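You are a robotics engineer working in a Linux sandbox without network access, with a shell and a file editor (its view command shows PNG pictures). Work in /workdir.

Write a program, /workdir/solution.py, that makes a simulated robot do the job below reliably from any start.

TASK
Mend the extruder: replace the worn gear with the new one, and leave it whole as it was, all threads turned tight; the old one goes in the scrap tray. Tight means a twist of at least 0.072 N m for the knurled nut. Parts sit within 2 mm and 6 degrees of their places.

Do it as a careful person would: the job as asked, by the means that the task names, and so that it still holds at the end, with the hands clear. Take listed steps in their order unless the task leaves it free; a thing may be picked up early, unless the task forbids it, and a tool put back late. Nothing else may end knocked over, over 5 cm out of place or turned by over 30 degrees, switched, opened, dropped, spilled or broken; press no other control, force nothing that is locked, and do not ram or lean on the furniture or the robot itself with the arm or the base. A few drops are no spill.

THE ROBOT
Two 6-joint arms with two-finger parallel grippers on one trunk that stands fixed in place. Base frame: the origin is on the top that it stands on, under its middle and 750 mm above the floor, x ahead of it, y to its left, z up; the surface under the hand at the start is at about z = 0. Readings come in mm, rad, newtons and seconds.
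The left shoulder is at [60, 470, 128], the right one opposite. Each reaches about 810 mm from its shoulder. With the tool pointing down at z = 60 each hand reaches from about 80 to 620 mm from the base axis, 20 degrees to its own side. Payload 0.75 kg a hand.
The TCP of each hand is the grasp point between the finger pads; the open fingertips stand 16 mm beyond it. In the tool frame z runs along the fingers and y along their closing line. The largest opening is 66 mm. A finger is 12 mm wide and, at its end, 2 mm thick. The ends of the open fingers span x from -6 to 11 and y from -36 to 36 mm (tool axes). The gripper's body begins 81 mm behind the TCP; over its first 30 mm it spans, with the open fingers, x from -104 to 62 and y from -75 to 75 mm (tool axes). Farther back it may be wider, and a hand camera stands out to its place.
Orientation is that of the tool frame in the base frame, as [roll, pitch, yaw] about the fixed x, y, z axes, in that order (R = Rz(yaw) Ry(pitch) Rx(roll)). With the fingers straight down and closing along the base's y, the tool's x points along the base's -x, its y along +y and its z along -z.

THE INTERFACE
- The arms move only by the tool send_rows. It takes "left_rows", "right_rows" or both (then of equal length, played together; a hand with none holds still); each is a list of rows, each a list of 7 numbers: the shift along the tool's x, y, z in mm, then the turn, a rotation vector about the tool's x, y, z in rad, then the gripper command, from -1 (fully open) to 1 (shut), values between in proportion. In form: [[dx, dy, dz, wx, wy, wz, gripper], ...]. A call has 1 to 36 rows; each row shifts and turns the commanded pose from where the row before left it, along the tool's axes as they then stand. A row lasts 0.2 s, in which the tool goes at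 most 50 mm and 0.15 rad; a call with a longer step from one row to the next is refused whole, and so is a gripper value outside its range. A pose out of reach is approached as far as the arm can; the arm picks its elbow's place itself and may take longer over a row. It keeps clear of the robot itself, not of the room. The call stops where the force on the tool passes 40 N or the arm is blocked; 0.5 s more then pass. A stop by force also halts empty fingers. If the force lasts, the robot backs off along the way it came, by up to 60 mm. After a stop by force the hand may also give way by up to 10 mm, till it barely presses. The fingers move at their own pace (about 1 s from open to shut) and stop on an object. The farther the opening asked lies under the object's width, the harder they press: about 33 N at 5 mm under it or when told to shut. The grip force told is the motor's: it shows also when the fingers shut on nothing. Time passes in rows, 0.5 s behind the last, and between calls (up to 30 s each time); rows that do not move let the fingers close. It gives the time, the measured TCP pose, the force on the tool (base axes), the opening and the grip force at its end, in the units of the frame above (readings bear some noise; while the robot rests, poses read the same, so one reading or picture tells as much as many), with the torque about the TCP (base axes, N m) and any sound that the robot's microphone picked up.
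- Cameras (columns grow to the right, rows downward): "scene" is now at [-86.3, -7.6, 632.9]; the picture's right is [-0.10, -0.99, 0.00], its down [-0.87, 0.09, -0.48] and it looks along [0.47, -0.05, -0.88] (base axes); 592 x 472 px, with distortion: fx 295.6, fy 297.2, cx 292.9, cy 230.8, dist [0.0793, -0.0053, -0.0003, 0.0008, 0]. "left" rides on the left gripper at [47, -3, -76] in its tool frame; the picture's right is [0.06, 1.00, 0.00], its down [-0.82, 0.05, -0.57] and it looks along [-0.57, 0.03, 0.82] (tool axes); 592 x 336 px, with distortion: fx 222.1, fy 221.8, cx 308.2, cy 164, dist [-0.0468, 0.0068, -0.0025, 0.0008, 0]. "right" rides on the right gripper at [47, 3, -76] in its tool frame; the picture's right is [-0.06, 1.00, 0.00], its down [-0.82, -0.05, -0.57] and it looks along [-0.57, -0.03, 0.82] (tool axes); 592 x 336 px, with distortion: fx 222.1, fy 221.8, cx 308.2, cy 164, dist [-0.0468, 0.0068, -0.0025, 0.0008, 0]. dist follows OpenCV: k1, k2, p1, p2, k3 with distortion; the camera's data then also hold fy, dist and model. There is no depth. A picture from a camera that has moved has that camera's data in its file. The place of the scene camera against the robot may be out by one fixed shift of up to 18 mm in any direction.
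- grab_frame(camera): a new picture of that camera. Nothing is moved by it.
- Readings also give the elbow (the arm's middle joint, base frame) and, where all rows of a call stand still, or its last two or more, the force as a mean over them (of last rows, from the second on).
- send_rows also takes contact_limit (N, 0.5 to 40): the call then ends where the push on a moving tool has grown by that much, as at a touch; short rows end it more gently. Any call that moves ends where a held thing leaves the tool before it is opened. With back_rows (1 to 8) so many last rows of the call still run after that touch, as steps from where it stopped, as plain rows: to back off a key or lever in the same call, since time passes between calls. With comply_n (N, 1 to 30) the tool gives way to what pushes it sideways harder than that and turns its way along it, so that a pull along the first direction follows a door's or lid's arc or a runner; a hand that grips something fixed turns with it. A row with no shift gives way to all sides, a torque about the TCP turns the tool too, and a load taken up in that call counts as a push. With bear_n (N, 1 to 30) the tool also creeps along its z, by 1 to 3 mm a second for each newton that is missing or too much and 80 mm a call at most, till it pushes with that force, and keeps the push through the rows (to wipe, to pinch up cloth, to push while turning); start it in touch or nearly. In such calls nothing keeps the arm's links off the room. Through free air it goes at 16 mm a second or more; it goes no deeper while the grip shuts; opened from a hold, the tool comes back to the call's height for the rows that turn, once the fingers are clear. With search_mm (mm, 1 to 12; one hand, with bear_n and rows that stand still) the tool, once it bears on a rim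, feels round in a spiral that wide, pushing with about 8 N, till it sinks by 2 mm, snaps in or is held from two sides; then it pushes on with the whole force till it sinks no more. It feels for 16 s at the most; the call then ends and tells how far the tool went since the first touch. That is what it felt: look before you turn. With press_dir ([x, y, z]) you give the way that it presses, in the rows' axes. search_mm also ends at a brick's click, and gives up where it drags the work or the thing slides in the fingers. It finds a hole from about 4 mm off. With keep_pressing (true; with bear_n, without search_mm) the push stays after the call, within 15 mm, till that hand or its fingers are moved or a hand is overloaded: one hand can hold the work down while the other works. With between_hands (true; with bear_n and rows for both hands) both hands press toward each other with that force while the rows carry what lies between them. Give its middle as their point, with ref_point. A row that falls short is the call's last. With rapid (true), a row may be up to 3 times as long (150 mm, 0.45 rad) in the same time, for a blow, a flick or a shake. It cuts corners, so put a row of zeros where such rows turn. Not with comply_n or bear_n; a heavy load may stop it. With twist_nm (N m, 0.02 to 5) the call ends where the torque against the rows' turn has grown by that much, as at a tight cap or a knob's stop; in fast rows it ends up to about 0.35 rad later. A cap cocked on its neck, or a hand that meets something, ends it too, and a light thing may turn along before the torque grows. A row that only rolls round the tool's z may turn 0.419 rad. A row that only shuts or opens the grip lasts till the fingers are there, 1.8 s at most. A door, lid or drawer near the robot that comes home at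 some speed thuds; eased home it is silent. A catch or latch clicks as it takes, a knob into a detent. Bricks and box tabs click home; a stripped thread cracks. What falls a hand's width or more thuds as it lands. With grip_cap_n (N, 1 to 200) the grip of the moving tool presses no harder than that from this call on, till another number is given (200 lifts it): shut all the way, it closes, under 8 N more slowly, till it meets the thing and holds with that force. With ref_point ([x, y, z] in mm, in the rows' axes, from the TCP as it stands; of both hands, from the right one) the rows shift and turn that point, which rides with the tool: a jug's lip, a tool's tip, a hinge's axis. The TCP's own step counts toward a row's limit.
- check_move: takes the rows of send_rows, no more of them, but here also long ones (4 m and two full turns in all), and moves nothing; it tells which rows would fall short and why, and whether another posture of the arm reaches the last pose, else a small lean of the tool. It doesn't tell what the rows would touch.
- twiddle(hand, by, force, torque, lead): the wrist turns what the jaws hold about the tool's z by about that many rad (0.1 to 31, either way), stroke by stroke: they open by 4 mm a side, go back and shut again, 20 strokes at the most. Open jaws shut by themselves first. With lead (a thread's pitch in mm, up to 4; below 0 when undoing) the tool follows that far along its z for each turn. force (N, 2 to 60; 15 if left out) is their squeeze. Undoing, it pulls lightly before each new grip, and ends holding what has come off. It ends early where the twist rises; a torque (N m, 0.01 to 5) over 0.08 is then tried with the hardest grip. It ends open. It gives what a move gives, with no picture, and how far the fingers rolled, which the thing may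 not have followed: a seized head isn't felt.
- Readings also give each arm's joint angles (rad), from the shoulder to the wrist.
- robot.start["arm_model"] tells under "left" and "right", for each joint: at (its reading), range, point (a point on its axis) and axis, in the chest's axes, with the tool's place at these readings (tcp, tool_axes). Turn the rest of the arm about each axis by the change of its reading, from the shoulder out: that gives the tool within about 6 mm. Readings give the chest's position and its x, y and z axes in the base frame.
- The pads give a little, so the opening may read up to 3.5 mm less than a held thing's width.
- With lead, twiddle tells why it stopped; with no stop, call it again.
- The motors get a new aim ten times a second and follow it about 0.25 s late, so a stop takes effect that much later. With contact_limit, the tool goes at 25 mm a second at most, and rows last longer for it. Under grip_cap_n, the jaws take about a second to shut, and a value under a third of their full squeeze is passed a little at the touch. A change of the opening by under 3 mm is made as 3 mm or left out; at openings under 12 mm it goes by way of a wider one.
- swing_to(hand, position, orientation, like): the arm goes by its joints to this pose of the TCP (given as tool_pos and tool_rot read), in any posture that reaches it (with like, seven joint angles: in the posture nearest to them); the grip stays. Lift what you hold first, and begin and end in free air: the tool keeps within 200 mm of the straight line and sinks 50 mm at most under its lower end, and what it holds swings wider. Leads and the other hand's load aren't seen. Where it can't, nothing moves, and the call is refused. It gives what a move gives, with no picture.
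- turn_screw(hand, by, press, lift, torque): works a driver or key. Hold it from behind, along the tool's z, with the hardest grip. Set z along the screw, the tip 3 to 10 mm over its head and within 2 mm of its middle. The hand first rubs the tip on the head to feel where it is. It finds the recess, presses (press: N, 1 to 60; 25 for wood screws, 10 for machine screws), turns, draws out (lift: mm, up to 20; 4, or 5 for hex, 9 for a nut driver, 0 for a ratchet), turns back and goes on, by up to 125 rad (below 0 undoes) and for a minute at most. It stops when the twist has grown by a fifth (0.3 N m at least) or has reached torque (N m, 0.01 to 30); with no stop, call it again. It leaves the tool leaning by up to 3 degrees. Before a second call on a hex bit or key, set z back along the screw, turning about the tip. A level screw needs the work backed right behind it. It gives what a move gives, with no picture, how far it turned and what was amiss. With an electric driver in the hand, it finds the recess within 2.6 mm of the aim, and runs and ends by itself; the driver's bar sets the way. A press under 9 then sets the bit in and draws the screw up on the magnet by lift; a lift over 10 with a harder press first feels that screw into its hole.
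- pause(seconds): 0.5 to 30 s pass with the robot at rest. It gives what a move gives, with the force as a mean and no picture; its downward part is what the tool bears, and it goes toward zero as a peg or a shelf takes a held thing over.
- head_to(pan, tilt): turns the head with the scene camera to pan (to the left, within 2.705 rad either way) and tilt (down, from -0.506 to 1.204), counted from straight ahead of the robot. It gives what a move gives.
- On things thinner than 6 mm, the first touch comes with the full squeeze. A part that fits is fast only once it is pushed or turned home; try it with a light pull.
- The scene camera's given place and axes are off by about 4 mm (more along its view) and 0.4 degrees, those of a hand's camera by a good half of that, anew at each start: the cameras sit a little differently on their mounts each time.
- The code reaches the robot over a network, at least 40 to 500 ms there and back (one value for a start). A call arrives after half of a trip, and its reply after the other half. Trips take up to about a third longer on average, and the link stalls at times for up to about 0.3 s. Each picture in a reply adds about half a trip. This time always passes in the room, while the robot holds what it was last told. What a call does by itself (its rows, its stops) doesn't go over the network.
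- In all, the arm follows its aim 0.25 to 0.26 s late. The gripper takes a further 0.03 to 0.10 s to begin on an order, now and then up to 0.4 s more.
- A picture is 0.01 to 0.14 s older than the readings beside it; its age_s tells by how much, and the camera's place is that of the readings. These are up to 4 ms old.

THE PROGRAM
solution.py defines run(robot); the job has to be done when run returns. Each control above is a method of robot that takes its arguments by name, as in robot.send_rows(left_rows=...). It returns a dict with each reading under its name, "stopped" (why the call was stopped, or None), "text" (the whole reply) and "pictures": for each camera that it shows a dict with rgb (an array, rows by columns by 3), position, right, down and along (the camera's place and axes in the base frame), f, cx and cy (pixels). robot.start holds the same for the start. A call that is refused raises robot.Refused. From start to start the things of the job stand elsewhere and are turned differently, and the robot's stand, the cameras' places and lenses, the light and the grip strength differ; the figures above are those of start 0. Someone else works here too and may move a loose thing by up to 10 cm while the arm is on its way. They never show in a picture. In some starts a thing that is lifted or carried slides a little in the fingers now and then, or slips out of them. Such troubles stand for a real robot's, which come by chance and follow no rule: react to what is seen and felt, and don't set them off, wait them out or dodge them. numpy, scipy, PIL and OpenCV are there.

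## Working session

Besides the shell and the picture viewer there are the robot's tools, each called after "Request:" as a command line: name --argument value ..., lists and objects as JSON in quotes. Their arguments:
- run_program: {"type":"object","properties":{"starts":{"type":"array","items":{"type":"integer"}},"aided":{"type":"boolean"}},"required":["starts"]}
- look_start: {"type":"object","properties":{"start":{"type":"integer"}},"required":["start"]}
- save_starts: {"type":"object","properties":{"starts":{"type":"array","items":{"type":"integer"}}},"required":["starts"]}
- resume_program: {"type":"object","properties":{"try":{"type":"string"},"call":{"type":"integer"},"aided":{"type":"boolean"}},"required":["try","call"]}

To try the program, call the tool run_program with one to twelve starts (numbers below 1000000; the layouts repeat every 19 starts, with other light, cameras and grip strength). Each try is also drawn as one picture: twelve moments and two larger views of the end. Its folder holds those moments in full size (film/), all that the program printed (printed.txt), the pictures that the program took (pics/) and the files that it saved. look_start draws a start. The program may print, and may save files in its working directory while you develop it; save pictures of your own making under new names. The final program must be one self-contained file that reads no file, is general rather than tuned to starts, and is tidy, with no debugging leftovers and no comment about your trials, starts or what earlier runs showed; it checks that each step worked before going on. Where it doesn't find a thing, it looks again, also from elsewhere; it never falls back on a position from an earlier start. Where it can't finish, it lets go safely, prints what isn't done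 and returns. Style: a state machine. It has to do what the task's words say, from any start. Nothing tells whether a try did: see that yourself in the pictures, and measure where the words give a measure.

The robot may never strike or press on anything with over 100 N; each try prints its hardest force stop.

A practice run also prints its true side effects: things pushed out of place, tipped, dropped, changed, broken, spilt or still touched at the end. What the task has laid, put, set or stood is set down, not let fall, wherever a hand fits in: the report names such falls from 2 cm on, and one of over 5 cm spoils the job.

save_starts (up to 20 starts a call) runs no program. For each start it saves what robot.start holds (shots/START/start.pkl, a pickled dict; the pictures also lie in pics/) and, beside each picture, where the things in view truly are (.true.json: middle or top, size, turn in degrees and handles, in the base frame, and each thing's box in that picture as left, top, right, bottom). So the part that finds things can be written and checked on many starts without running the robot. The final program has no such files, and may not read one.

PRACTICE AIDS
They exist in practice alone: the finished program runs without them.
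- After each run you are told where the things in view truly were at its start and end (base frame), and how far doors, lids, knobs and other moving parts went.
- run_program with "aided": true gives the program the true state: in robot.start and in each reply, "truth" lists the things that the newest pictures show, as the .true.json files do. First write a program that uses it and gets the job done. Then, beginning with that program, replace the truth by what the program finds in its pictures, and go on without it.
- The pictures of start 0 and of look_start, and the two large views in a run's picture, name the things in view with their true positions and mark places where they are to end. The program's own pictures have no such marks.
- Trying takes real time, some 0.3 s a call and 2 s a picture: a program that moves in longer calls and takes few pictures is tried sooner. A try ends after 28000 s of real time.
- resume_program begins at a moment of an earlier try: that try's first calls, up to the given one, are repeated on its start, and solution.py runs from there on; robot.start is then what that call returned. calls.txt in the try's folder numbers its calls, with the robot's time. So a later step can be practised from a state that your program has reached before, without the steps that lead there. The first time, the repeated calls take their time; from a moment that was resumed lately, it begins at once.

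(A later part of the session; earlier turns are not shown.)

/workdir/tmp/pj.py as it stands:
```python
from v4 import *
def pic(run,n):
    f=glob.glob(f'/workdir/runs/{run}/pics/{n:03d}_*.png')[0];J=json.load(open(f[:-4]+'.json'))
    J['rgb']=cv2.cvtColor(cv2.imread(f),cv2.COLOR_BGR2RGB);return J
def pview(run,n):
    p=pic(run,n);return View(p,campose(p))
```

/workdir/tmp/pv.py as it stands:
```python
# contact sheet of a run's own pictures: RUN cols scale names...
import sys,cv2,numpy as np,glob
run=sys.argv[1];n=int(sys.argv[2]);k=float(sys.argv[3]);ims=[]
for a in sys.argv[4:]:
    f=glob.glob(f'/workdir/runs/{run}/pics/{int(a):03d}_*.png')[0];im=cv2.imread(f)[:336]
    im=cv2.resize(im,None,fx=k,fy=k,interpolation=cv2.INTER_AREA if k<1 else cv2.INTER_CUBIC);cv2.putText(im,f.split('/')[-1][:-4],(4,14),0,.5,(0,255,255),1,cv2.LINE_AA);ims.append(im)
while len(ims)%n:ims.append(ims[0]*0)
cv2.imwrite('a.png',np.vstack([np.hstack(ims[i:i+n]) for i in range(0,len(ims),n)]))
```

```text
truly, at the end (base frame, mm): extruder middle [153.0, -181.0, 46.0], turned -66.0 degrees; extruder cover middle [153.0, -181.0, 77.0], turned -66.0 degrees; knurled nut middle [194.0, -319.0, 7.0], turned 132.0 degrees; knurled nut middle [173.0, -188.0, 89.0], turned -146.0 degrees; worn gear middle [187.0, 200.0, 13.0], turned -144.0 degrees; scrap top [187.0, 200.0, 4.0], turned -100.0 degrees; battery cell middle [220.0, 325.0, 9.0], turned 0.0 degrees; battery cell middle [210.0, 290.0, 9.0], turned 0.0 degrees; pasted board middle [225.0, 400.0, 6.0], turned -86.0 degrees; leaflet middle [376.0, -215.0, 169.0], turned -90.0 degrees; soldering iron middle [325.0, -440.0, 39.0], turned -90.0 degrees; test fan middle [319.0, 240.0, 42.0], turned to 0.0 degrees (shut 0.0, open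 360.0); soldering iron cord middle [306.0, -378.0, 6.0]; scrap tray middle [187.0, 200.0, 10.0], turned -100.0 degrees; cell charger test button middle [330.0, 440.0, 25.0], slid to -0.0 (shut 0.0, open 3.0); iron rest middle [300.0, -440.0, 24.0], turned -90.0 degrees
truly, parts that move: insert press knob slides from 0 (shut) to 75 (open) mm: -0 at the start, -0 to -0 on the way, -0 at the end; bench power supply output button slides from 0 (shut) to 3 (open) mm: -0 at the start, -0 to -0 on the way, -0 at the end; test fan turns from 0 (shut) to 360 (open) degrees: 0 at the start, 0 to 0 on the way, 0 at the end; bench power supply volts dial turns from 0 (shut) to 180 (open) degrees: 0 at the start, 0 to 0 on the way, 0 at the end; cell charger test button slides from 0 (shut) to 3 (open) mm: -0 at the start, -0 to -0 on the way, -0 at the end; bench power supply power switch turns from -7 (shut) to 7 (open) degrees: -7 at the start, -7 to -7 on the way, -7 at the end; heat insert press power switch turns from -7 (shut) to 7 (open) degrees: -7 at the start, -7 to -7 on the way, -7 at the end
Trouble in fit_nut: the knurled nut has slipped out
Trouble in rescue: there is no free place for the knurled nut
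Trouble in recover: there is no free place for the knurled nut
Trouble in recover: there is no free place for the knurled nut
Trouble in recover: there is no free place for the knurled nut
Trouble in recover: there is no free place for the knurled nut
Trouble in recover: there is no free place for the knurled nut
Trouble in recover: there is no free place for the knurled nut
Trouble in recover: there is no free place for the knurled nut
Trouble in recover: there is no free place for the knurled nut
Not done: the nuts are not both tight; the last check is not passed

start 164: the program ran to its end; ended at 1383 s after 967 calls; force stops 0; side effects: none; picture: runs/065_start164/film.png
truly, at the start (base frame, mm): extruder middle [213.0, -246.0, 46.0], turned -101.0 degrees; extruder cover middle [213.0, -246.0, 77.0], turned -101.0 degrees; new gear middle [227.0, 34.0, 13.0], turned -120.0 degrees; knurled nut middle [201.0, -228.0, 89.0], turned -101.0 degrees; knurled nut middle [225.0, -264.0, 89.0], turned -101.0 degrees; scrap top [204.0, 192.0, 4.0], turned -59.0 degrees; cell charger test button middle [330.0, 440.0, 25.0], slid to -0.0 (shut 0.0, open 3.0); cell charger middle [400.0, 440.0, 17.0], turned -90.0 degrees; bench power supply volts dial middle [399.0, 272.0, 75.0], turned to 0.0 degrees (shut 0.0, open 180.0); bench power supply power switch middle [403.0, 290.0, 28.0], turned to -7.0 degrees (shut -7.0, open 7.0); rough bracket middle [220.0, 520.0, 21.0], turned -90.0 degrees; pasted board middle [225.0, 400.0, 6.0], turned -86.0 degrees; soldering iron middle [325.0, -440.0, 39.0], turned -90.0 degrees; soldering station power switch middle [457.0, -422.0, 68.0], turned to -7.0 degrees (shut -7.0, open 7.0); test fan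 middle [319.0, 240.0, 42.0], turned to 0.0 degrees (shut 0.0, open 360.0); bench power supply output button middle [405.0, 198.0, 85.0], slid to -0.0 (shut 0.0, open 3.0)
truly, at the end (base frame, mm): extruder middle [216.0, -253.0, 46.0], turned -109.0 degrees; extruder cover middle [216.0, -253.0, 77.0], turned -109.0 degrees; knurled nut middle [206.0, -233.0, 89.0], turned -162.0 degrees; knurled nut middle [225.0, -273.0, 89.0], turned 123.0 degrees; worn gear middle [205.0, 192.0, 13.0], turned -146.0 degrees; scrap top [204.0, 191.0, 4.0], turned -59.0 degrees; battery cell middle [220.0, 325.0, 9.0], turned 0.0 degrees; battery cell middle [210.0, 290.0, 9.0], turned 0.0 degrees; pasted board middle [225.0, 400.0, 6.0], turned -86.0 degrees; soldering iron middle [325.0, -440.0, 39.0], turned -90.0 degrees; leaflet middle [376.0, -215.0, 169.0], turned -90.0 degrees; soldering iron cord middle [306.0, -378.0, 6.0]; test fan middle [319.0, 240.0, 42.0], turned to 0.0 degrees (shut 0.0, open 360.0); iron rest middle [300.0, -440.0, 24.0], turned -90.0 degrees; scrap tray middle [204.0, 191.0, 10.0], turned -59.0 degrees; cell charger test button middle [330.0, 440.0, 25.0], slid to -0.0 (shut 0.0, open 3.0)
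truly, parts that move: cell charger test button slides from 0 (shut) to 3 (open) mm: -0 at the start, -0 to -0 on the way, -0 at the end; bench power supply volts dial turns from 0 (shut) to 180 (open) degrees: 0 at the start, 0 to 0 on the way, 0 at the end; bench power supply power switch turns from -7 (shut) to 7 (open) degrees: -7 at the start, -7 to -7 on the way, -7 at the end; soldering station power switch turns from -7 (shut) to 7 (open) degrees: -7 at the start, -7 to -7 on the way, -7 at the end; test fan turns from 0 (shut) to 360 (open) degrees: 0 at the start, 0 to 0 on the way, 0 at the end; bench power supply output button slides from 0 (shut) to 3 (open) mm: -0 at the start, -0 to -0 on the way, -0 at the end; insert press knob slides from 0 (shut) to 75 (open) mm: -0 at the start, -0 to -0 on the way, -0 at the end
Trouble in fit_cover: the cover has slipped out

start 165: the program ran to its end; ended at 1474 s after 893 calls; force stops 0; side effects: none; picture: runs/065_start165/film.png
truly, at the start (base frame, mm): extruder middle [73.0, -197.0, 46.0], turned -86.0 degrees; extruder cover middle [73.0, -197.0, 77.0], turned -86.0 degrees; new gear middle [209.0, 26.0, 13.0], turned -98.0 degrees; knurled nut middle [56.0, -183.0, 89.0], turned -86.0 degrees; knurled nut middle [89.0, -212.0, 89.0], turned -86.0 degrees; scrap top [236.0, 191.0, 4.0], turned -101.0 degrees; leaflet middle [376.0, -215.0, 169.0], turned -90.0 degrees; soldering station power switch middle [457.0, -422.0, 68.0], turned to -7.0 degrees (shut -7.0, open 7.0); soldering iron middle [325.0, -440.0, 39.0], turned -90.0 degrees; cell charger test button middle [330.0, 440.0, 25.0], slid to -0.0 (shut 0.0, open 3.0); cell charger middle [400.0, 440.0, 17.0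], turned -90.0 degrees; bench power supply volts dial middle [399.0, 272.0, 75.0], turned to 0.0 degrees (shut 0.0, open 180.0); iron rest middle [300.0, -440.0, 24.0], turned -90.0 degrees; soldering iron cord middle [306.0, -378.0, 6.0]; reflow hot plate start button middle [252.0, 575.0, 28.0], slid to -0.0 (shut 0.0, open 3.0); bench power supply power switch middle [403.0, 290.0, 28.0], turned to -7.0 degrees (shut -7.0, open 7.0)
truly, at the end (base frame, mm): extruder middle [78.0, -199.0, 46.0], turned -91.0 degrees; extruder cover middle [78.0, -199.0, 77.0], turned -90.0 degrees; knurled nut middle [62.0, -183.0, 89.0], turned -20.0 degrees; knurled nut middle [93.0, -215.0, 89.0], turned 30.0 degrees; worn gear middle [222.0, 189.0, 13.0], turned 138.0 degrees; scrap top [236.0, 190.0, 4.0], turned -101.0 degrees; battery cell middle [220.0, 325.0, 9.0], turned 0.0 degrees; battery cell middle [210.0, 290.0, 9.0], turned 0.0 degrees; pasted board middle [225.0, 400.0, 6.0], turned -86.0 degrees; soldering iron middle [325.0, -440.0, 39.0], turned -90.0 degrees; leaflet middle [376.0, -215.0, 169.0], turned -90.0 degrees; soldering iron cord middle [306.0, -378.0, 6.0]; test fan middle [319.0, 240.0, 42.0], turned to 0.0 degrees (shut 0.0, open 360.0); iron rest middle [300.0, -440.0, 24.0], turned -90.0 degrees; cell charger test button middle [330.0, 440.0, 25.0], slid to -0.0 (shut 0.0, open 3.0); scrap tray middle [236.0, 190.0, 10.0], turned -101.0 degrees
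truly, parts that move: soldering station power switch turns from -7 (shut) to 7 (open) degrees: -7 at the start, -7 to -7 on the way, -7 at the end; cell charger test button slides from 0 (shut) to 3 (open) mm: -0 at the start, -0 to -0 on the way, -0 at the end; bench power supply volts dial turns from 0 (shut) to 180 (open) degrees: 0 at the start, 0 to 0 on the way, 0 at the end; reflow hot plate start button slides from 0 (shut) to 3 (open) mm: -0 at the start, -0 to -0 on the way, -0 at the end; bench power supply power switch turns from -7 (shut) to 7 (open) degrees: -7 at the start, -7 to -7 on the way, -7 at the end; test fan turns from 0 (shut) to 360 (open) degrees: 0 at the start, 0 to 0 on the way, 0 at the end; bench power supply output button slides from 0 (shut) to 3 (open) mm: -0 at the start, -0 to -0 on the way, -0 at the end; insert press knob slides from 0 (shut) to 75 (open) mm: -0 at the start, -0 to -0 on the way, -0 at the end

start 166: the program ran to its end; ended at 1316 s after 909 calls; force stops 0; side effects: none; picture: runs/065_start166/film.png
truly, at the start (base frame, mm): extruder middle [160.0, -192.0, 46.0], turned -142.0 degrees; extruder cover middle [160.0, -192.0, 77.0], turned -142.0 degrees; new gear middle [198.0, 60.0, 13.0], turned -90.0 degrees; knurled nut middle [162.0, -171.0, 89.0], turned -142.0 degrees; knurled nut middle [157.0, -214.0, 89.0], turned -142.0 degrees; scrap top [202.0, 206.0, 4.0], turned -103.0 degrees; soldering station power switch middle [457.0, -422.0, 68.0], turned to -7.0 degrees (shut -7.0, open 7.0); leaflet middle [376.0, -215.0, 169.0], turned -90.0 degrees; soldering iron middle [325.0, -440.0, 39.0], turned -90.0 degrees; cell charger test button middle [330.0, 440.0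, 25.0], slid to -0.0 (shut 0.0, open 3.0); cell charger middle [400.0, 440.0, 17.0], turned -90.0 degrees; bench power supply volts dial middle [399.0, 272.0, 75.0], turned to 0.0 degrees (shut 0.0, open 180.0); iron rest middle [300.0, -440.0, 24.0], turned -90.0 degrees; soldering iron cord middle [306.0, -378.0, 6.0]; tip cleaner middle [440.0, -550.0, 20.0], turned -90.0 degrees; reflow hot plate start button middle [252.0, 575.0, 28.0], slid to -0.0 (shut 0.0, open 3.0)
truly, at the end (base frame, mm): extruder middle [158.0, -194.0, 46.0], turned -146.0 degrees; extruder cover middle [158.0, -194.0, 77.0], turned -146.0 degrees; knurled nut middle [162.0, -172.0, 89.0], turned 133.0 degrees; knurled nut middle [154.0, -215.0, 89.0], turned 114.0 degrees; worn gear middle [203.0, 204.0, 13.0], turned -143.0 degrees; scrap top [203.0, 205.0, 4.0], turned -103.0 degrees; battery cell middle [220.0, 325.0, 9.0], turned 0.0 degrees; battery cell middle [210.0, 290.0, 9.0], turned 0.0 degrees; pasted board middle [225.0, 400.0, 6.0], turned -86.0 degrees; soldering iron middle [325.0, -440.0, 39.0], turned -90.0 degrees; leaflet middle [376.0, -215.0, 169.0], turned -90.0 degrees; test fan middle [319.0, 240.0, 42.0], turned to 0.0 degrees (shut 0.0, open 360.0); soldering iron cord middle [306.0, -378.0, 6.0]; scrap tray middle [203.0, 205.0, 10.0], turned -103.0 degrees; iron rest middle [300.0, -440.0, 24.0], turned -90.0 degrees; bench power supply volts dial middle [399.0, 272.0, 75.0], turned to 0.0 degrees (shut 0.0, open 180.0)
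truly, parts that move: soldering station power switch turns from -7 (shut) to 7 (open) degrees: -7 at the start, -7 to -7 on the way, -7 at the end; cell charger test button slides from 0 (shut) to 3 (open) mm: -0 at the start, -0 to -0 on the way, -0 at the end; bench power supply volts dial turns from 0 (shut) to 180 (open) degrees: 0 at the start, 0 to 0 on the way, 0 at the end; reflow hot plate start button slides from 0 (shut) to 3 (open) mm: -0 at the start, -0 to -0 on the way, -0 at the end; bench power supply power switch turns from -7 (shut) to 7 (open) degrees: -7 at the start, -7 to -7 on the way, -7 at the end; test fan turns from 0 (shut) to 360 (open) degrees: 0 at the start, 0 to 0 on the way, 0 at the end; bench power supply output button slides from 0 (shut) to 3 (open) mm: -0 at the start, -0 to -0 on the way, -0 at the end; insert press knob slides from 0 (shut) to 75 (open) mm: -0 at the start, -0 to -0 on the way, -0 at the end

start 167: the program ran to its end; ended at 1475 s after 1079 calls; force stops 0; side effects: none; picture: runs/065_start167/film.png
truly, at the start (base frame, mm): extruder middle [235.0, -186.0, 46.0], turned -93.0 degrees; extruder cover middle [235.0, -186.0, 77.0], turned -93.0 degrees; new gear middle [223.0, 41.0, 13.0], turned -91.0 degrees; knurled nut middle [221.0, -170.0, 89.0], turned -93.0 degrees; knurled nut middle [250.0, -203.0, 89.0], turned -93.0 degrees; scrap top [195.0, 192.0, 4.0], turned -88.0 degrees; cell charger test button middle [330.0, 440.0, 25.0], slid to -0.0 (shut 0.0, open 3.0); cell charger middle [400.0, 440.0, 17.0], turned -90.0 degrees; leaflet middle [376.0, -215.0, 169.0], turned -90.0 degrees; bench power supply volts dial middle [399.0, 272.0, 75.0], turned to 0.0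 degrees (shut 0.0, open 180.0); reflow hot plate start button middle [252.0, 575.0, 28.0], slid to -0.0 (shut 0.0, open 3.0); bench power supply power switch middle [403.0, 290.0, 28.0], turned to -7.0 degrees (shut -7.0, open 7.0); rough bracket middle [220.0, 520.0, 21.0], turned -90.0 degrees; pasted board middle [225.0, 400.0, 6.0], turned -86.0 degrees; test fan middle [319.0, 240.0, 42.0], turned to 0.0 degrees (shut 0.0, open 360.0); bench power supply output button middle [405.0, 198.0, 85.0], slid to -0.0 (shut 0.0, open 3.0)
truly, at the end (base frame, mm): extruder middle [237.0, -195.0, 46.0], turned -97.0 degrees; extruder cover middle [237.0, -195.0, 77.0], turned -95.0 degrees; knurled nut middle [223.0, -178.0, 89.0], turned -9.0 degrees; knurled nut middle [250.0, -212.0, 89.0], turned -79.0 degrees; worn gear middle [197.0, 191.0, 13.0], turned 125.0 degrees; scrap top [195.0, 192.0, 4.0], turned -88.0 degrees; battery cell middle [220.0, 325.0, 9.0], turned 0.0 degrees; battery cell middle [210.0, 290.0, 9.0], turned 0.0 degrees; soldering iron middle [325.0, -440.0, 39.0], turned -90.0 degrees; pasted board middle [225.0, 400.0, 6.0], turned -86.0 degrees; leaflet middle [376.0, -215.0, 169.0], turned -90.0 degrees; soldering iron cord middle [306.0, -378.0, 6.0]; test fan middle [319.0, 240.0, 42.0], turned to 0.0 degrees (shut 0.0, open 360.0); iron rest middle [300.0, -440.0, 24.0], turned -90.0 degrees; scrap tray middle [195.0, 192.0, 10.0], turned -88.0 degrees; cell charger test button middle [330.0, 440.0, 25.0], slid to -0.0 (shut 0.0, open 3.0)
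truly, parts that move: cell charger test button slides from 0 (shut) to 3 (open) mm: -0 at the start, -0 to -0 on the way, -0 at the end; bench power supply volts dial turns from 0 (shut) to 180 (open) degrees: 0 at the start, 0 to 0 on the way, 0 at the end; reflow hot plate start button slides from 0 (shut) to 3 (open) mm: -0 at the start, -0 to -0 on the way, -0 at the end; bench power supply power switch turns from -7 (shut) to 7 (open) degrees: -7 at the start, -7 to -7 on the way, -7 at the end; test fan turns from 0 (shut) to 360 (open) degrees: 0 at the start, 0 to 0 on the way, 0 at the end; bench power supply output button slides from 0 (shut) to 3 (open) mm: -0 at the start, -0 to -0 on the way, -0 at the end; insert press knob slides from 0 (shut) to 75 (open) mm: -0 at the start, -0 to -0 on the way, -0 at the end

start 168: the program ran to its end; ended at 1429 s after 1058 calls; force stops 0; side effects: none; picture: runs/065_start168/film.png
truly, at the start (base frame, mm): extruder middle [190.0, -201.0, 46.0], turned -139.0 degrees; extruder cover middle [190.0, -201.0, 77.0], turned -139.0 degrees; new gear middle [227.0, 46.0, 13.0], turned -86.0 degrees; knurled nut middle [191.0, -179.0, 89.0], turned -139.0 degrees; knurled nut middle [188.0, -223.0, 89.0], turned -139.0 degrees; scrap top [207.0, 175.0, 4.0], turned -79.0 degrees; cell charger test button middle [330.0, 440.0, 25.0], slid to -0.0 (shut 0.0, open 3.0); cell charger middle [400.0, 440.0, 17.0], turned -90.0 degrees; bench power supply volts dial middle [399.0, 272.0, 75.0], turned to 0.0 degrees (shut 0.0, open 180.0); reflow hot plate start button middle [252.0, 575.0, 28.0], slid to -0.0 (shut 0.0, open 3.0); bench power supply power switch middle [403.0, 290.0,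 28.0], turned to -7.0 degrees (shut -7.0, open 7.0); rough bracket middle [220.0, 520.0, 21.0], turned -90.0 degrees; leaflet middle [376.0, -215.0, 169.0], turned -90.0 degrees; pasted board middle [225.0, 400.0, 6.0], turned -86.0 degrees; test fan middle [319.0, 240.0, 42.0], turned to 0.0 degrees (shut 0.0, open 360.0); bench power supply output button middle [405.0, 198.0, 85.0], slid to -0.0 (shut 0.0, open 3.0)
truly, at the end (base frame, mm): extruder middle [187.0, -201.0, 46.0], turned -138.0 degrees; extruder cover middle [187.0, -201.0, 77.0], turned -138.0 degrees; knurled nut middle [188.0, -179.0, 89.0], turned -29.0 degrees; knurled nut middle [185.0, -222.0, 89.0], turned 170.0 degrees; worn gear middle [207.0, 175.0, 13.0], turned -150.0 degrees; scrap top [207.0, 175.0, 4.0], turned -79.0 degrees; battery cell middle [220.0, 325.0, 9.0], turned 0.0 degrees; battery cell middle [210.0, 290.0, 9.0], turned 0.0 degrees; soldering iron middle [325.0, -440.0, 39.0], turned -90.0 degrees; pasted board middle [225.0, 400.0, 6.0], turned -86.0 degrees; leaflet middle [376.0, -215.0, 169.0], turned -90.0 degrees; soldering iron cord middle [306.0, -378.0, 6.0]; test fan middle [319.0, 240.0, 42.0], turned to 0.0 degrees (shut 0.0, open 360.0); iron rest middle [300.0, -440.0, 24.0], turned -90.0 degrees; bench power supply volts dial middle [399.0, 272.0, 75.0], turned to 0.0 degrees (shut 0.0, open 180.0); cell charger test button middle [330.0, 440.0, 25.0], slid to -0.0 (shut 0.0, open 3.0)
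truly, parts that move: cell charger test button slides from 0 (shut) to 3 (open) mm: -0 at the start, -0 to -0 on the way, -0 at the end; bench power supply volts dial turns from 0 (shut) to 180 (open) degrees: 0 at the start, 0 to 0 on the way, 0 at the end; reflow hot plate start button slides from 0 (shut) to 3 (open) mm: -0 at the start, -0 to -0 on the way, -0 at the end; bench power supply power switch turns from -7 (shut) to 7 (open) degrees: -7 at the start, -7 to -7 on the way, -7 at the end; test fan turns from 0 (shut) to 360 (open) degrees: 0 at the start, 0 to 0 on the way, 0 at the end; bench power supply output button slides from 0 (shut) to 3 (open) mm: -0 at the start, -0 to -0 on the way, -0 at the end; insert press knob slides from 0 (shut) to 75 (open) mm: -0 at the start, -0 to -0 on the way, -0 at the end
Trouble in take_off_cover: the cover has slipped out
Trouble in fit_nut: the knurled nut is not where it was

start 169: the program ran to its end; ended at 1356 s after 963 calls; force stops 0; side effects: none; picture: runs/065_start169/film.png
truly, at the start (base frame, mm): extruder middle [129.0, -244.0, 46.0], turned -142.0 degrees; extruder cover middle [129.0, -244.0, 77.0], turned -142.0 degrees; new gear middle [210.0, -11.0, 13.0], turned -88.0 degrees; knurled nut middle [132.0, -222.0, 89.0], turned -142.0 degrees; knurled nut middle [126.0, -266.0, 89.0], turned -142.0 degrees; scrap top [226.0, 137.0, 4.0], turned -107.0 degrees; cell charger test button middle [330.0, 390.0, 25.0], slid to -0.0 (shut 0.0, open 3.0); cell charger middle [400.0, 390.0, 17.0], turned -90.0 degrees; leaflet middle [376.0, -265.0, 169.0], turned -90.0 degrees; reflow hot plate start button middle [252.0, 525.0, 28.0], slid to -0.0 (shut 0.0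, open 3.0); rough bracket middle [220.0, 470.0, 21.0], turned -90.0 degrees; bench power supply volts dial middle [399.0, 222.0, 75.0], turned to 0.0 degrees (shut 0.0, open 180.0); pasted board middle [225.0, 350.0, 6.0], turned -86.0 degrees; bench power supply power switch middle [403.0, 240.0, 28.0], turned to -7.0 degrees (shut -7.0, open 7.0); soldering iron middle [325.0, -490.0, 39.0], turned -90.0 degrees; soldering iron cord middle [306.0, -428.0, 6.0]
truly, at the end (base frame, mm): extruder middle [128.0, -242.0, 46.0], turned -147.0 degrees; extruder cover middle [128.0, -242.0, 77.0], turned -147.0 degrees; knurled nut middle [133.0, -220.0, 89.0], turned 177.0 degrees; knurled nut middle [124.0, -263.0, 89.0], turned 133.0 degrees; worn gear middle [226.0, 134.0, 13.0], turned -85.0 degrees; scrap top [226.0, 136.0, 4.0], turned -107.0 degrees; leaflet middle [376.0, -265.0, 169.0], turned -90.0 degrees; pasted board middle [225.0, 350.0, 6.0], turned -86.0 degrees; battery cell middle [220.0, 275.0, 9.0], turned 0.0 degrees; battery cell middle [210.0, 240.0, 9.0], turned 0.0 degrees; cell charger test button middle [330.0, 390.0, 25.0], slid to -0.0 (shut 0.0, open 3.0); soldering iron cord middle [306.0, -428.0, 6.0]; soldering iron middle [325.0, -490.0, 39.0], turned -90.0 degrees; rough bracket middle [220.0, 470.0, 21.0], turned -90.0 degrees; test fan middle [319.0, 190.0, 42.0], turned to 0.0 degrees (shut 0.0, open 360.0); iron rest middle [300.0, -490.0, 24.0], turned -90.0 degrees
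truly, parts that move: cell charger test button slides from 0 (shut) to 3 (open) mm: -0 at the start, -0 to -0 on the way, -0 at the end; reflow hot plate start button slides from 0 (shut) to 3 (open) mm: -0 at the start, -0 to -0 on the way, -0 at the end; bench power supply volts dial turns from 0 (shut) to 180 (open) degrees: 0 at the start, 0 to 0 on the way, 0 at the end; bench power supply power switch turns from -7 (shut) to 7 (open) degrees: -7 at the start, -7 to -7 on the way, -7 at the end; test fan turns from 0 (shut) to 360 (open) degrees: 0 at the start, 0 to 0 on the way, 0 at the end; bench power supply output button slides from 0 (shut) to 3 (open) mm: -0 at the start, -0 to -0 on the way, -0 at the end; insert press knob slides from 0 (shut) to 75 (open) mm: -0 at the start, -0 to -0 on the way, -0 at the end; heat insert press power switch turns from -7 (shut) to 7 (open) degrees: -7 at the start, -7 to -7 on the way, -7 at the end
Trouble in scrap_gear: the worn gear has slipped out

start 170: the program ran to its end; ended at 1326 s after 893 calls; force stops 0; side effects: none; picture: runs/065_start170/film.png
truly, at the start (base frame, mm): extruder middle [130.0, -176.0, 46.0], turned -102.0 degrees; extruder cover middle [130.0, -176.0, 77.0], turned -102.0 degrees; new gear middle [203.0, 55.0, 13.0], turned -94.0 degrees; knurled nut middle [118.0, -158.0, 89.0], turned -102.0 degrees; knurled nut middle [142.0, -195.0, 89.0], turned -102.0 degrees; scrap top [198.0, 183.0, 4.0], turned -72.0 degrees; leaflet middle [376.0, -215.0, 169.0], turned -90.0 degrees; soldering iron middle [325.0, -440.0, 39.0], turned -90.0 degrees; cell charger test button middle [330.0, 440.0, 25.0], slid to -0.0 (shut 0.0, open 3.0); cell charger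 middle [400.0, 440.0, 17.0], turned -90.0 degrees; soldering iron cord middle [306.0, -378.0, 6.0]; iron rest middle [300.0, -440.0, 24.0], turned -90.0 degrees; bench power supply volts dial middle [399.0, 272.0, 75.0], turned to 0.0 degrees (shut 0.0, open 180.0); bench power supply power switch middle [403.0, 290.0, 28.0], turned to -7.0 degrees (shut -7.0, open 7.0); rough bracket middle [220.0, 520.0, 21.0], turned -90.0 degrees; pasted board middle [225.0, 400.0, 6.0], turned -86.0 degrees
truly, at the end (base frame, mm): extruder middle [128.0, -183.0, 46.0], turned -105.0 degrees; extruder cover middle [129.0, -183.0, 77.0], turned -104.0 degrees; knurled nut middle [117.0, -164.0, 89.0], turned 96.0 degrees; knurled nut middle [140.0, -202.0, 89.0], turned -43.0 degrees; worn gear middle [199.0, 183.0, 13.0], turned -23.0 degrees; scrap top [198.0, 183.0, 4.0], turned -72.0 degrees; battery cell middle [220.0, 325.0, 9.0], turned 0.0 degrees; battery cell middle [210.0, 290.0, 9.0], turned 0.0 degrees; soldering iron middle [325.0, -440.0, 39.0], turned -90.0 degrees; pasted board middle [225.0, 400.0, 6.0], turned -86.0 degrees; leaflet middle [376.0, -215.0, 169.0], turned -90.0 degrees; soldering iron cord middle [306.0, -378.0, 6.0]; test fan middle [319.0, 240.0, 42.0], turned to 0.0 degrees (shut 0.0, open 360.0); iron rest middle [300.0, -440.0, 24.0], turned -90.0 degrees; scrap tray middle [198.0, 183.0, 10.0], turned -72.0 degrees; bench power supply volts dial middle [399.0, 272.0, 75.0], turned to 0.0 degrees (shut 0.0, open 180.0)
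truly, parts that move: cell charger test button slides from 0 (shut) to 3 (open) mm: -0 at the start, -0 to -0 on the way, -0 at the end; bench power supply volts dial turns from 0 (shut) to 180 (open) degrees: 0 at the start, 0 to 0 on the way, 0 at the end; bench power supply power switch turns from -7 (shut) to 7 (open) degrees: -7 at the start, -7 to -7 on the way, -7 at the end; test fan turns from 0 (shut) to 360 (open) degrees: 0 at the start, 0 to 0 on the way, 0 at the end; bench power supply output button slides from 0 (shut) to 3 (open) mm: -0 at the start, -0 to -0 on the way, -0 at the end; insert press knob slides from 0 (shut) to 75 (open) mm: -0 at the start, -0 to -0 on the way, -0 at the end

start 171: the program ran to its end; ended at 1392 s after 958 calls; force stops 0; side effects: none; picture: runs/065_start171/film.png
truly, at the start (base frame, mm): extruder middle [163.0, -225.0, 46.0], turned -91.0 degrees; extruder cover middle [163.0, -225.0, 77.0], turned -91.0 degrees; new gear middle [226.0, 12.0, 13.0], turned -88.0 degrees; knurled nut middle [147.0, -209.0, 89.0], turned -91.0 degrees; knurled nut middle [178.0, -240.0, 89.0], turned -91.0 degrees; scrap top [205.0, 134.0, 4.0], turned -99.0 degrees; cell charger test button middle [330.0, 390.0, 25.0], slid to -0.0 (shut 0.0, open 3.0); cell charger middle [400.0, 390.0, 17.0], turned -90.0 degrees; reflow hot plate start button middle [252.0, 525.0, 28.0], slid to -0.0 (shut 0.0, open 3.0); rough bracket middle [220.0, 470.0, 21.0], turned -90.0 degrees; bench power supply volts dial middle [399.0, 222.0, 75.0], turned to 0.0 degrees (shut 0.0, open 180.0); leaflet middle [376.0, -265.0, 169.0], turned -90.0 degrees; pasted board middle [225.0, 350.0, 6.0], turned -86.0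 degrees; bench power supply power switch middle [403.0, 240.0, 28.0], turned to -7.0 degrees (shut -7.0, open 7.0); soldering iron middle [325.0, -490.0, 39.0], turned -90.0 degrees; battery cell middle [220.0, 275.0, 9.0], turned 0.0 degrees
truly, at the end (base frame, mm): extruder middle [159.0, -222.0, 46.0], turned -89.0 degrees; extruder cover middle [159.0, -222.0, 77.0], turned -89.0 degrees; knurled nut middle [143.0, -207.0, 89.0], turned -158.0 degrees; knurled nut middle [175.0, -237.0, 89.0], turned -162.0 degrees; worn gear middle [203.0, 133.0, 13.0], turned 127.0 degrees; scrap top [205.0, 134.0, 4.0], turned -99.0 degrees; battery cell middle [220.0, 275.0, 9.0], turned 0.0 degrees; pasted board middle [225.0, 350.0, 6.0], turned -86.0 degrees; leaflet middle [376.0, -265.0, 169.0], turned -90.0 degrees; battery cell middle [210.0, 240.0, 9.0], turned 0.0 degrees; cell charger test button middle [330.0, 390.0, 25.0], slid to -0.0 (shut 0.0, open 3.0); rough bracket middle [220.0, 470.0, 21.0], turned -90.0 degrees; soldering iron cord middle [306.0, -428.0, 6.0]; soldering iron middle [325.0, -490.0, 39.0], turned -90.0 degrees; test fan middle [319.0, 190.0, 42.0], turned to 0.0 degrees (shut 0.0, open 360.0); reflow hot plate start button middle [252.0, 525.0, 28.0], slid to -0.0 (shut 0.0, open 3.0)
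truly, parts that move: cell charger test button slides from 0 (shut) to 3 (open) mm: -0 at the start, -0 to -0 on the way, -0 at the end; reflow hot plate start button slides from 0 (shut) to 3 (open) mm: -0 at the start, -0 to -0 on the way, -0 at the end; bench power supply volts dial turns from 0 (shut) to 180 (open) degrees: 0 at the start, 0 to 0 on the way, 0 at the end; bench power supply power switch turns from -7 (shut) to 7 (open) degrees: -7 at the start, -7 to -7 on the way, -7 at the end; test fan turns from 0 (shut) to 360 (open) degrees: 0 at the start, 0 to 0 on the way, 0 at the end; bench power supply output button slides from 0 (shut) to 3 (open) mm: -0 at the start, -0 to -0 on the way, -0 at the end; insert press knob slides from 0 (shut) to 75 (open) mm: -0 at the start, -0 to -0 on the way, -0 at the end; heat insert press power switch turns from -7 (shut) to 7 (open) degrees: -7 at the start, -7 to -7 on the way, -7 at the end
```

```bash
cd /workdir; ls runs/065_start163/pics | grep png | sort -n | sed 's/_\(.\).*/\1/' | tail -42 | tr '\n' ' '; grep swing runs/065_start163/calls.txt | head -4
```

```text
725r 735r 745r 755r 768r 783r 803r 830r 834s 837r 840r 843r 847r 849s 853r 857r 875r 891s 894r 897r 901r 904r 906s 910r 914r 936r 939s 948r 950s 959r 961s 970r 972s 981r 983s 992r 994s 1003r 1005s 1014r 1016s 1022s 769 1160.7 s swing_to
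770 1161.6 s swing_to
874 1372.3 s swing_to
875 1373.2 s swing_to
```

```bash
cd /workdir; cmp solution.py tmp/solution_062.py && echo same; wc solution.py; cd tmp; python3 proof.py 065; ls -la a.png; cat proof.py
```

```text
same
  2080  12313 101008 solution.py
-rw-r--r-- 1 agent agent 1228644 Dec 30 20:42 a.png
# per try: the new gear on its shaft before pressing, the last look at the nuts, the last look into the tray
from pj import *
import re
ims=[]
for d in sorted(glob.glob(f'/workdir/runs/{sys.argv[1]}_*'),key=lambda d:int(d.split('start')[1])):
    run=d.split('/')[-1];N=sorted((int(re.match(r'\d+',os.path.basename(f))[0]),f) for f in glob.glob(d+'/pics/*.png'))
    R=[n for n,f in N if f.endswith('right.png')];L=[n for n,f in N if f.endswith('left.png')]
    last=pic(run,R[-1]);P=np.array(last['position'])+np.array(last['along'])*130
    def crop(n,c,size=170):
        p=pic(run,n);return tag(zoom(p,*(np.array(c)-size/2),size,size,140.5/size,0.85)[:140,:140].copy(),'')
    best=None
    for n in R:
        if n<0.5*R[-1] or n>0.85*R[-1]:continue
        p=pic(run,n)
        if not 175<p['position'][2]<215:continue
        v=View(p,campose(p));m=cv2.erode(np.uint8(v.like['brass']>.5),np.ones((3,3)));red=cv2.blur(v.like['red'],(61,61))
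        k,lab,st,cen=cv2.connectedComponentsWithStats(m)
        for i in range(1,k):
            if 250<st[i,4]<1400 and red[int(cen[i][1]),int(cen[i][0])]>.2 and 100<cen[i][0]<500 and cen[i][1]<150:best=(n,cen[i])
    a=crop(*best,130) if best else np.zeros((140,140,3),np.uint8)
    ims+=[tag(a,run[9:]),crop(R[-1],(305,95),190),crop(L[-1],(305,110),200)]
sheet(ims,9)
```

View /workdir/tmp/a.png

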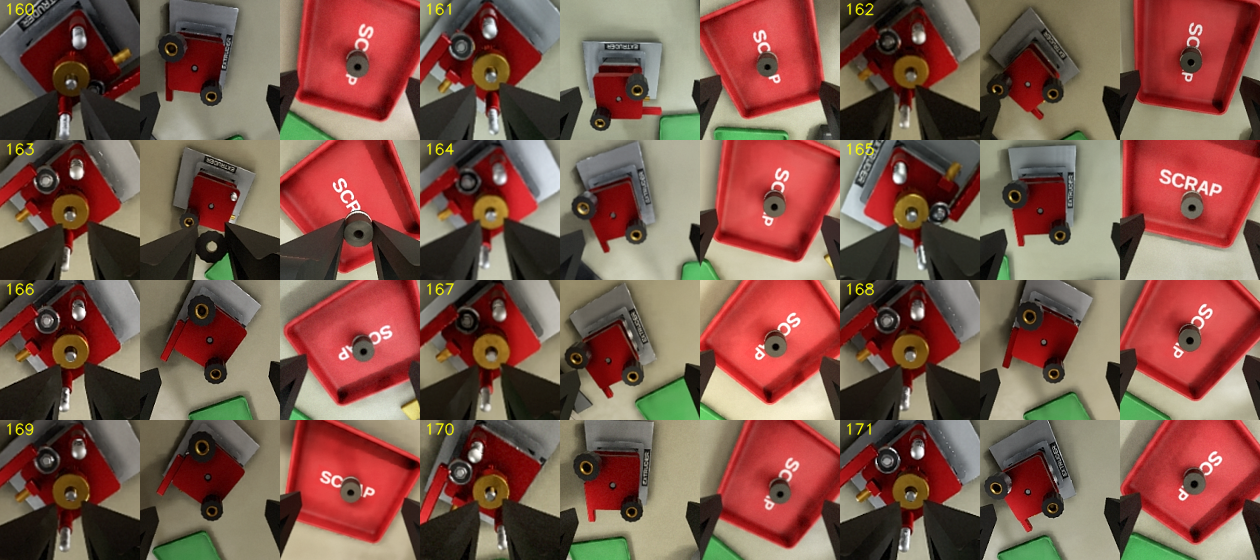

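```bash
cd /workdir; tail -60 runs/065_start163/printed.txt; ls runs/065_start163
```

```text
Trouble in fit_nut: the knurled nut has slipped out
Trouble in rescue: there is no free place for the knurled nut
Trouble in recover: there is no free place for the knurled nut
Trouble in recover: there is no free place for the knurled nut
Trouble in recover: there is no free place for the knurled nut
Trouble in recover: there is no free place for the knurled nut
Trouble in recover: there is no free place for the knurled nut
Trouble in recover: there is no free place for the knurled nut
Trouble in recover: there is no free place for the knurled nut
Trouble in recover: there is no free place for the knurled nut
Not done: the nuts are not both tight; the last check is not passed
calls.txt
film
film.png
pics
printed.txt
solution.py
```

```bash
cd /workdir/tmp; python3 pv.py 065_start163 3 0.75 857 875 891 894 897 901 904 910 914 936 948 950; grep -n "def " ../src/e_job.py | head -100
```

```text
20:    def __init__(self, name, shape, width, grip, seat, tip, yaws):
31:    def mount(self, lift):
34:    def lose(self, T, is_upset=True):
39:    def stances(self, p):
48:    def corners(self):
51:    def is_tipped(self):
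54:    def floor(self, T):
58:    def is_taken_low(self, T):
62:    def grips(self):
81:    def righting(self, hold):
90:    def __init__(self, robot):
113:    def missing(self):
117:    def loose(self):
120:    def awkward(self):
125:    def topmost(self):
130:    def pose_of(self, part):
133:    def is_scrapped(self):
137:    def roomy_side(self):
143:    def scene(self):
151:    def bench_view(self):
159:    def extruder_shape(self, *others):
166:    def extruder_shapes(self):
170:    def set_frame(self, T):
175:    def overviews(self):
186:    def find_large(self, name, shapes, z, smallest, largest):
196:    def survey(self, arm, shape, guess, height):
223:    def measure_hold(self, arm, view):
236:    def glance(self):
256:    def inspect(self, over):
268:    def lift_seen(self, part):
287:    def sight_tray(self):
296:    def viewpoint(self, arm, p, z, former=()):
311:    def look_closely(self, arm, p, former=()):
319:    def hide_others(self, view, part):
325:    def spot(self, arm, part):
346:    def likely_places(self, part):
348:        def nearest(places):
361:    def has_changed(self, p):
364:    def is_unclaimed(self, p):
373:    def leads(self, view, part, near):
375:        def floor(p):
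390:    def recognise(self, views, part, leads, least):
397:    def identify(self, part, T, finder):
416:    def free_places(self, part, near, arms):
425:        def places(margin, front):
436:    def at_seat(self, part, yaw, up=0.0):
440:    def best_yaw(self, part):
443:    def take(self, arm, part, T, width=None):
451:    def choose_grip(self, arm, part, room_later):
460:        def clearance(T, hulls):
484:    def pick_up(self, arm, part, room_later=lambda yaw: np.inf):
514:    def fetch(self, arm, part, **options):
528:    def put_down(self, arm, places):
532:        def over(z, heading):
537:        def has_room(heading):
565:    def stand_back(self, arm):
570:    def stand_both_back(self):
574:    def arm_for(self, p):
580:    def height(self):
584:    def grasp(self, part, yaw, deeper=0):
596:    def draw_off(self, part, limit=LIGHT):
606:    def slide_on(self, part, yaw):
613:        def over(z):
616:        def lower(aside, tip, within=0.4):
639:    def press(self, part, most):
643:        def astride(up):
658:    def swivel(self, angle):
667:    def swivel_room(self, yaw, angle):
676:    def at_post(frame, stud, heading, back=-1.5, up=0.0, lean=POST_LEAN):
680:    def way_to_post(self, frame, stud, heading):
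685:    def plan_hold(self, turns):
706:    def hold_down(self, stud, heading):
726:    def keep_down(self):
729:    def release_post(self):
734:    def pull_off(self, yaw):
761:    def stroke(self, nut, sense, force, longest=np.inf, **options):
771:        def grip(up=0.0, heading=start):
795:    def holds_twist(self, nut):
804:    def stand_clear(self):
810:    def locate(self):
814:    def measure(self):
821:    def measure_tray(self):
826:    def search(self):
854:    def rescue(self):
863:    def put_away(self):
871:    def take_off_nut(self):
885:    def take_off_cover(self):
896:    def take_off_gear(self):
909:    def scrap_gear(self):
914:    def fit_gear(self):
921:    def press_gear(self):
931:    def fit_cover(self):
940:    def press_cover(self):
946:    def fit_nut(self):
956:    def screw_down(self):
970:    def take_stock(self):
983:    def check(self):
992:    def free_hands(self):
1007:    def recover(self):
1025:    def give_up(self):
```

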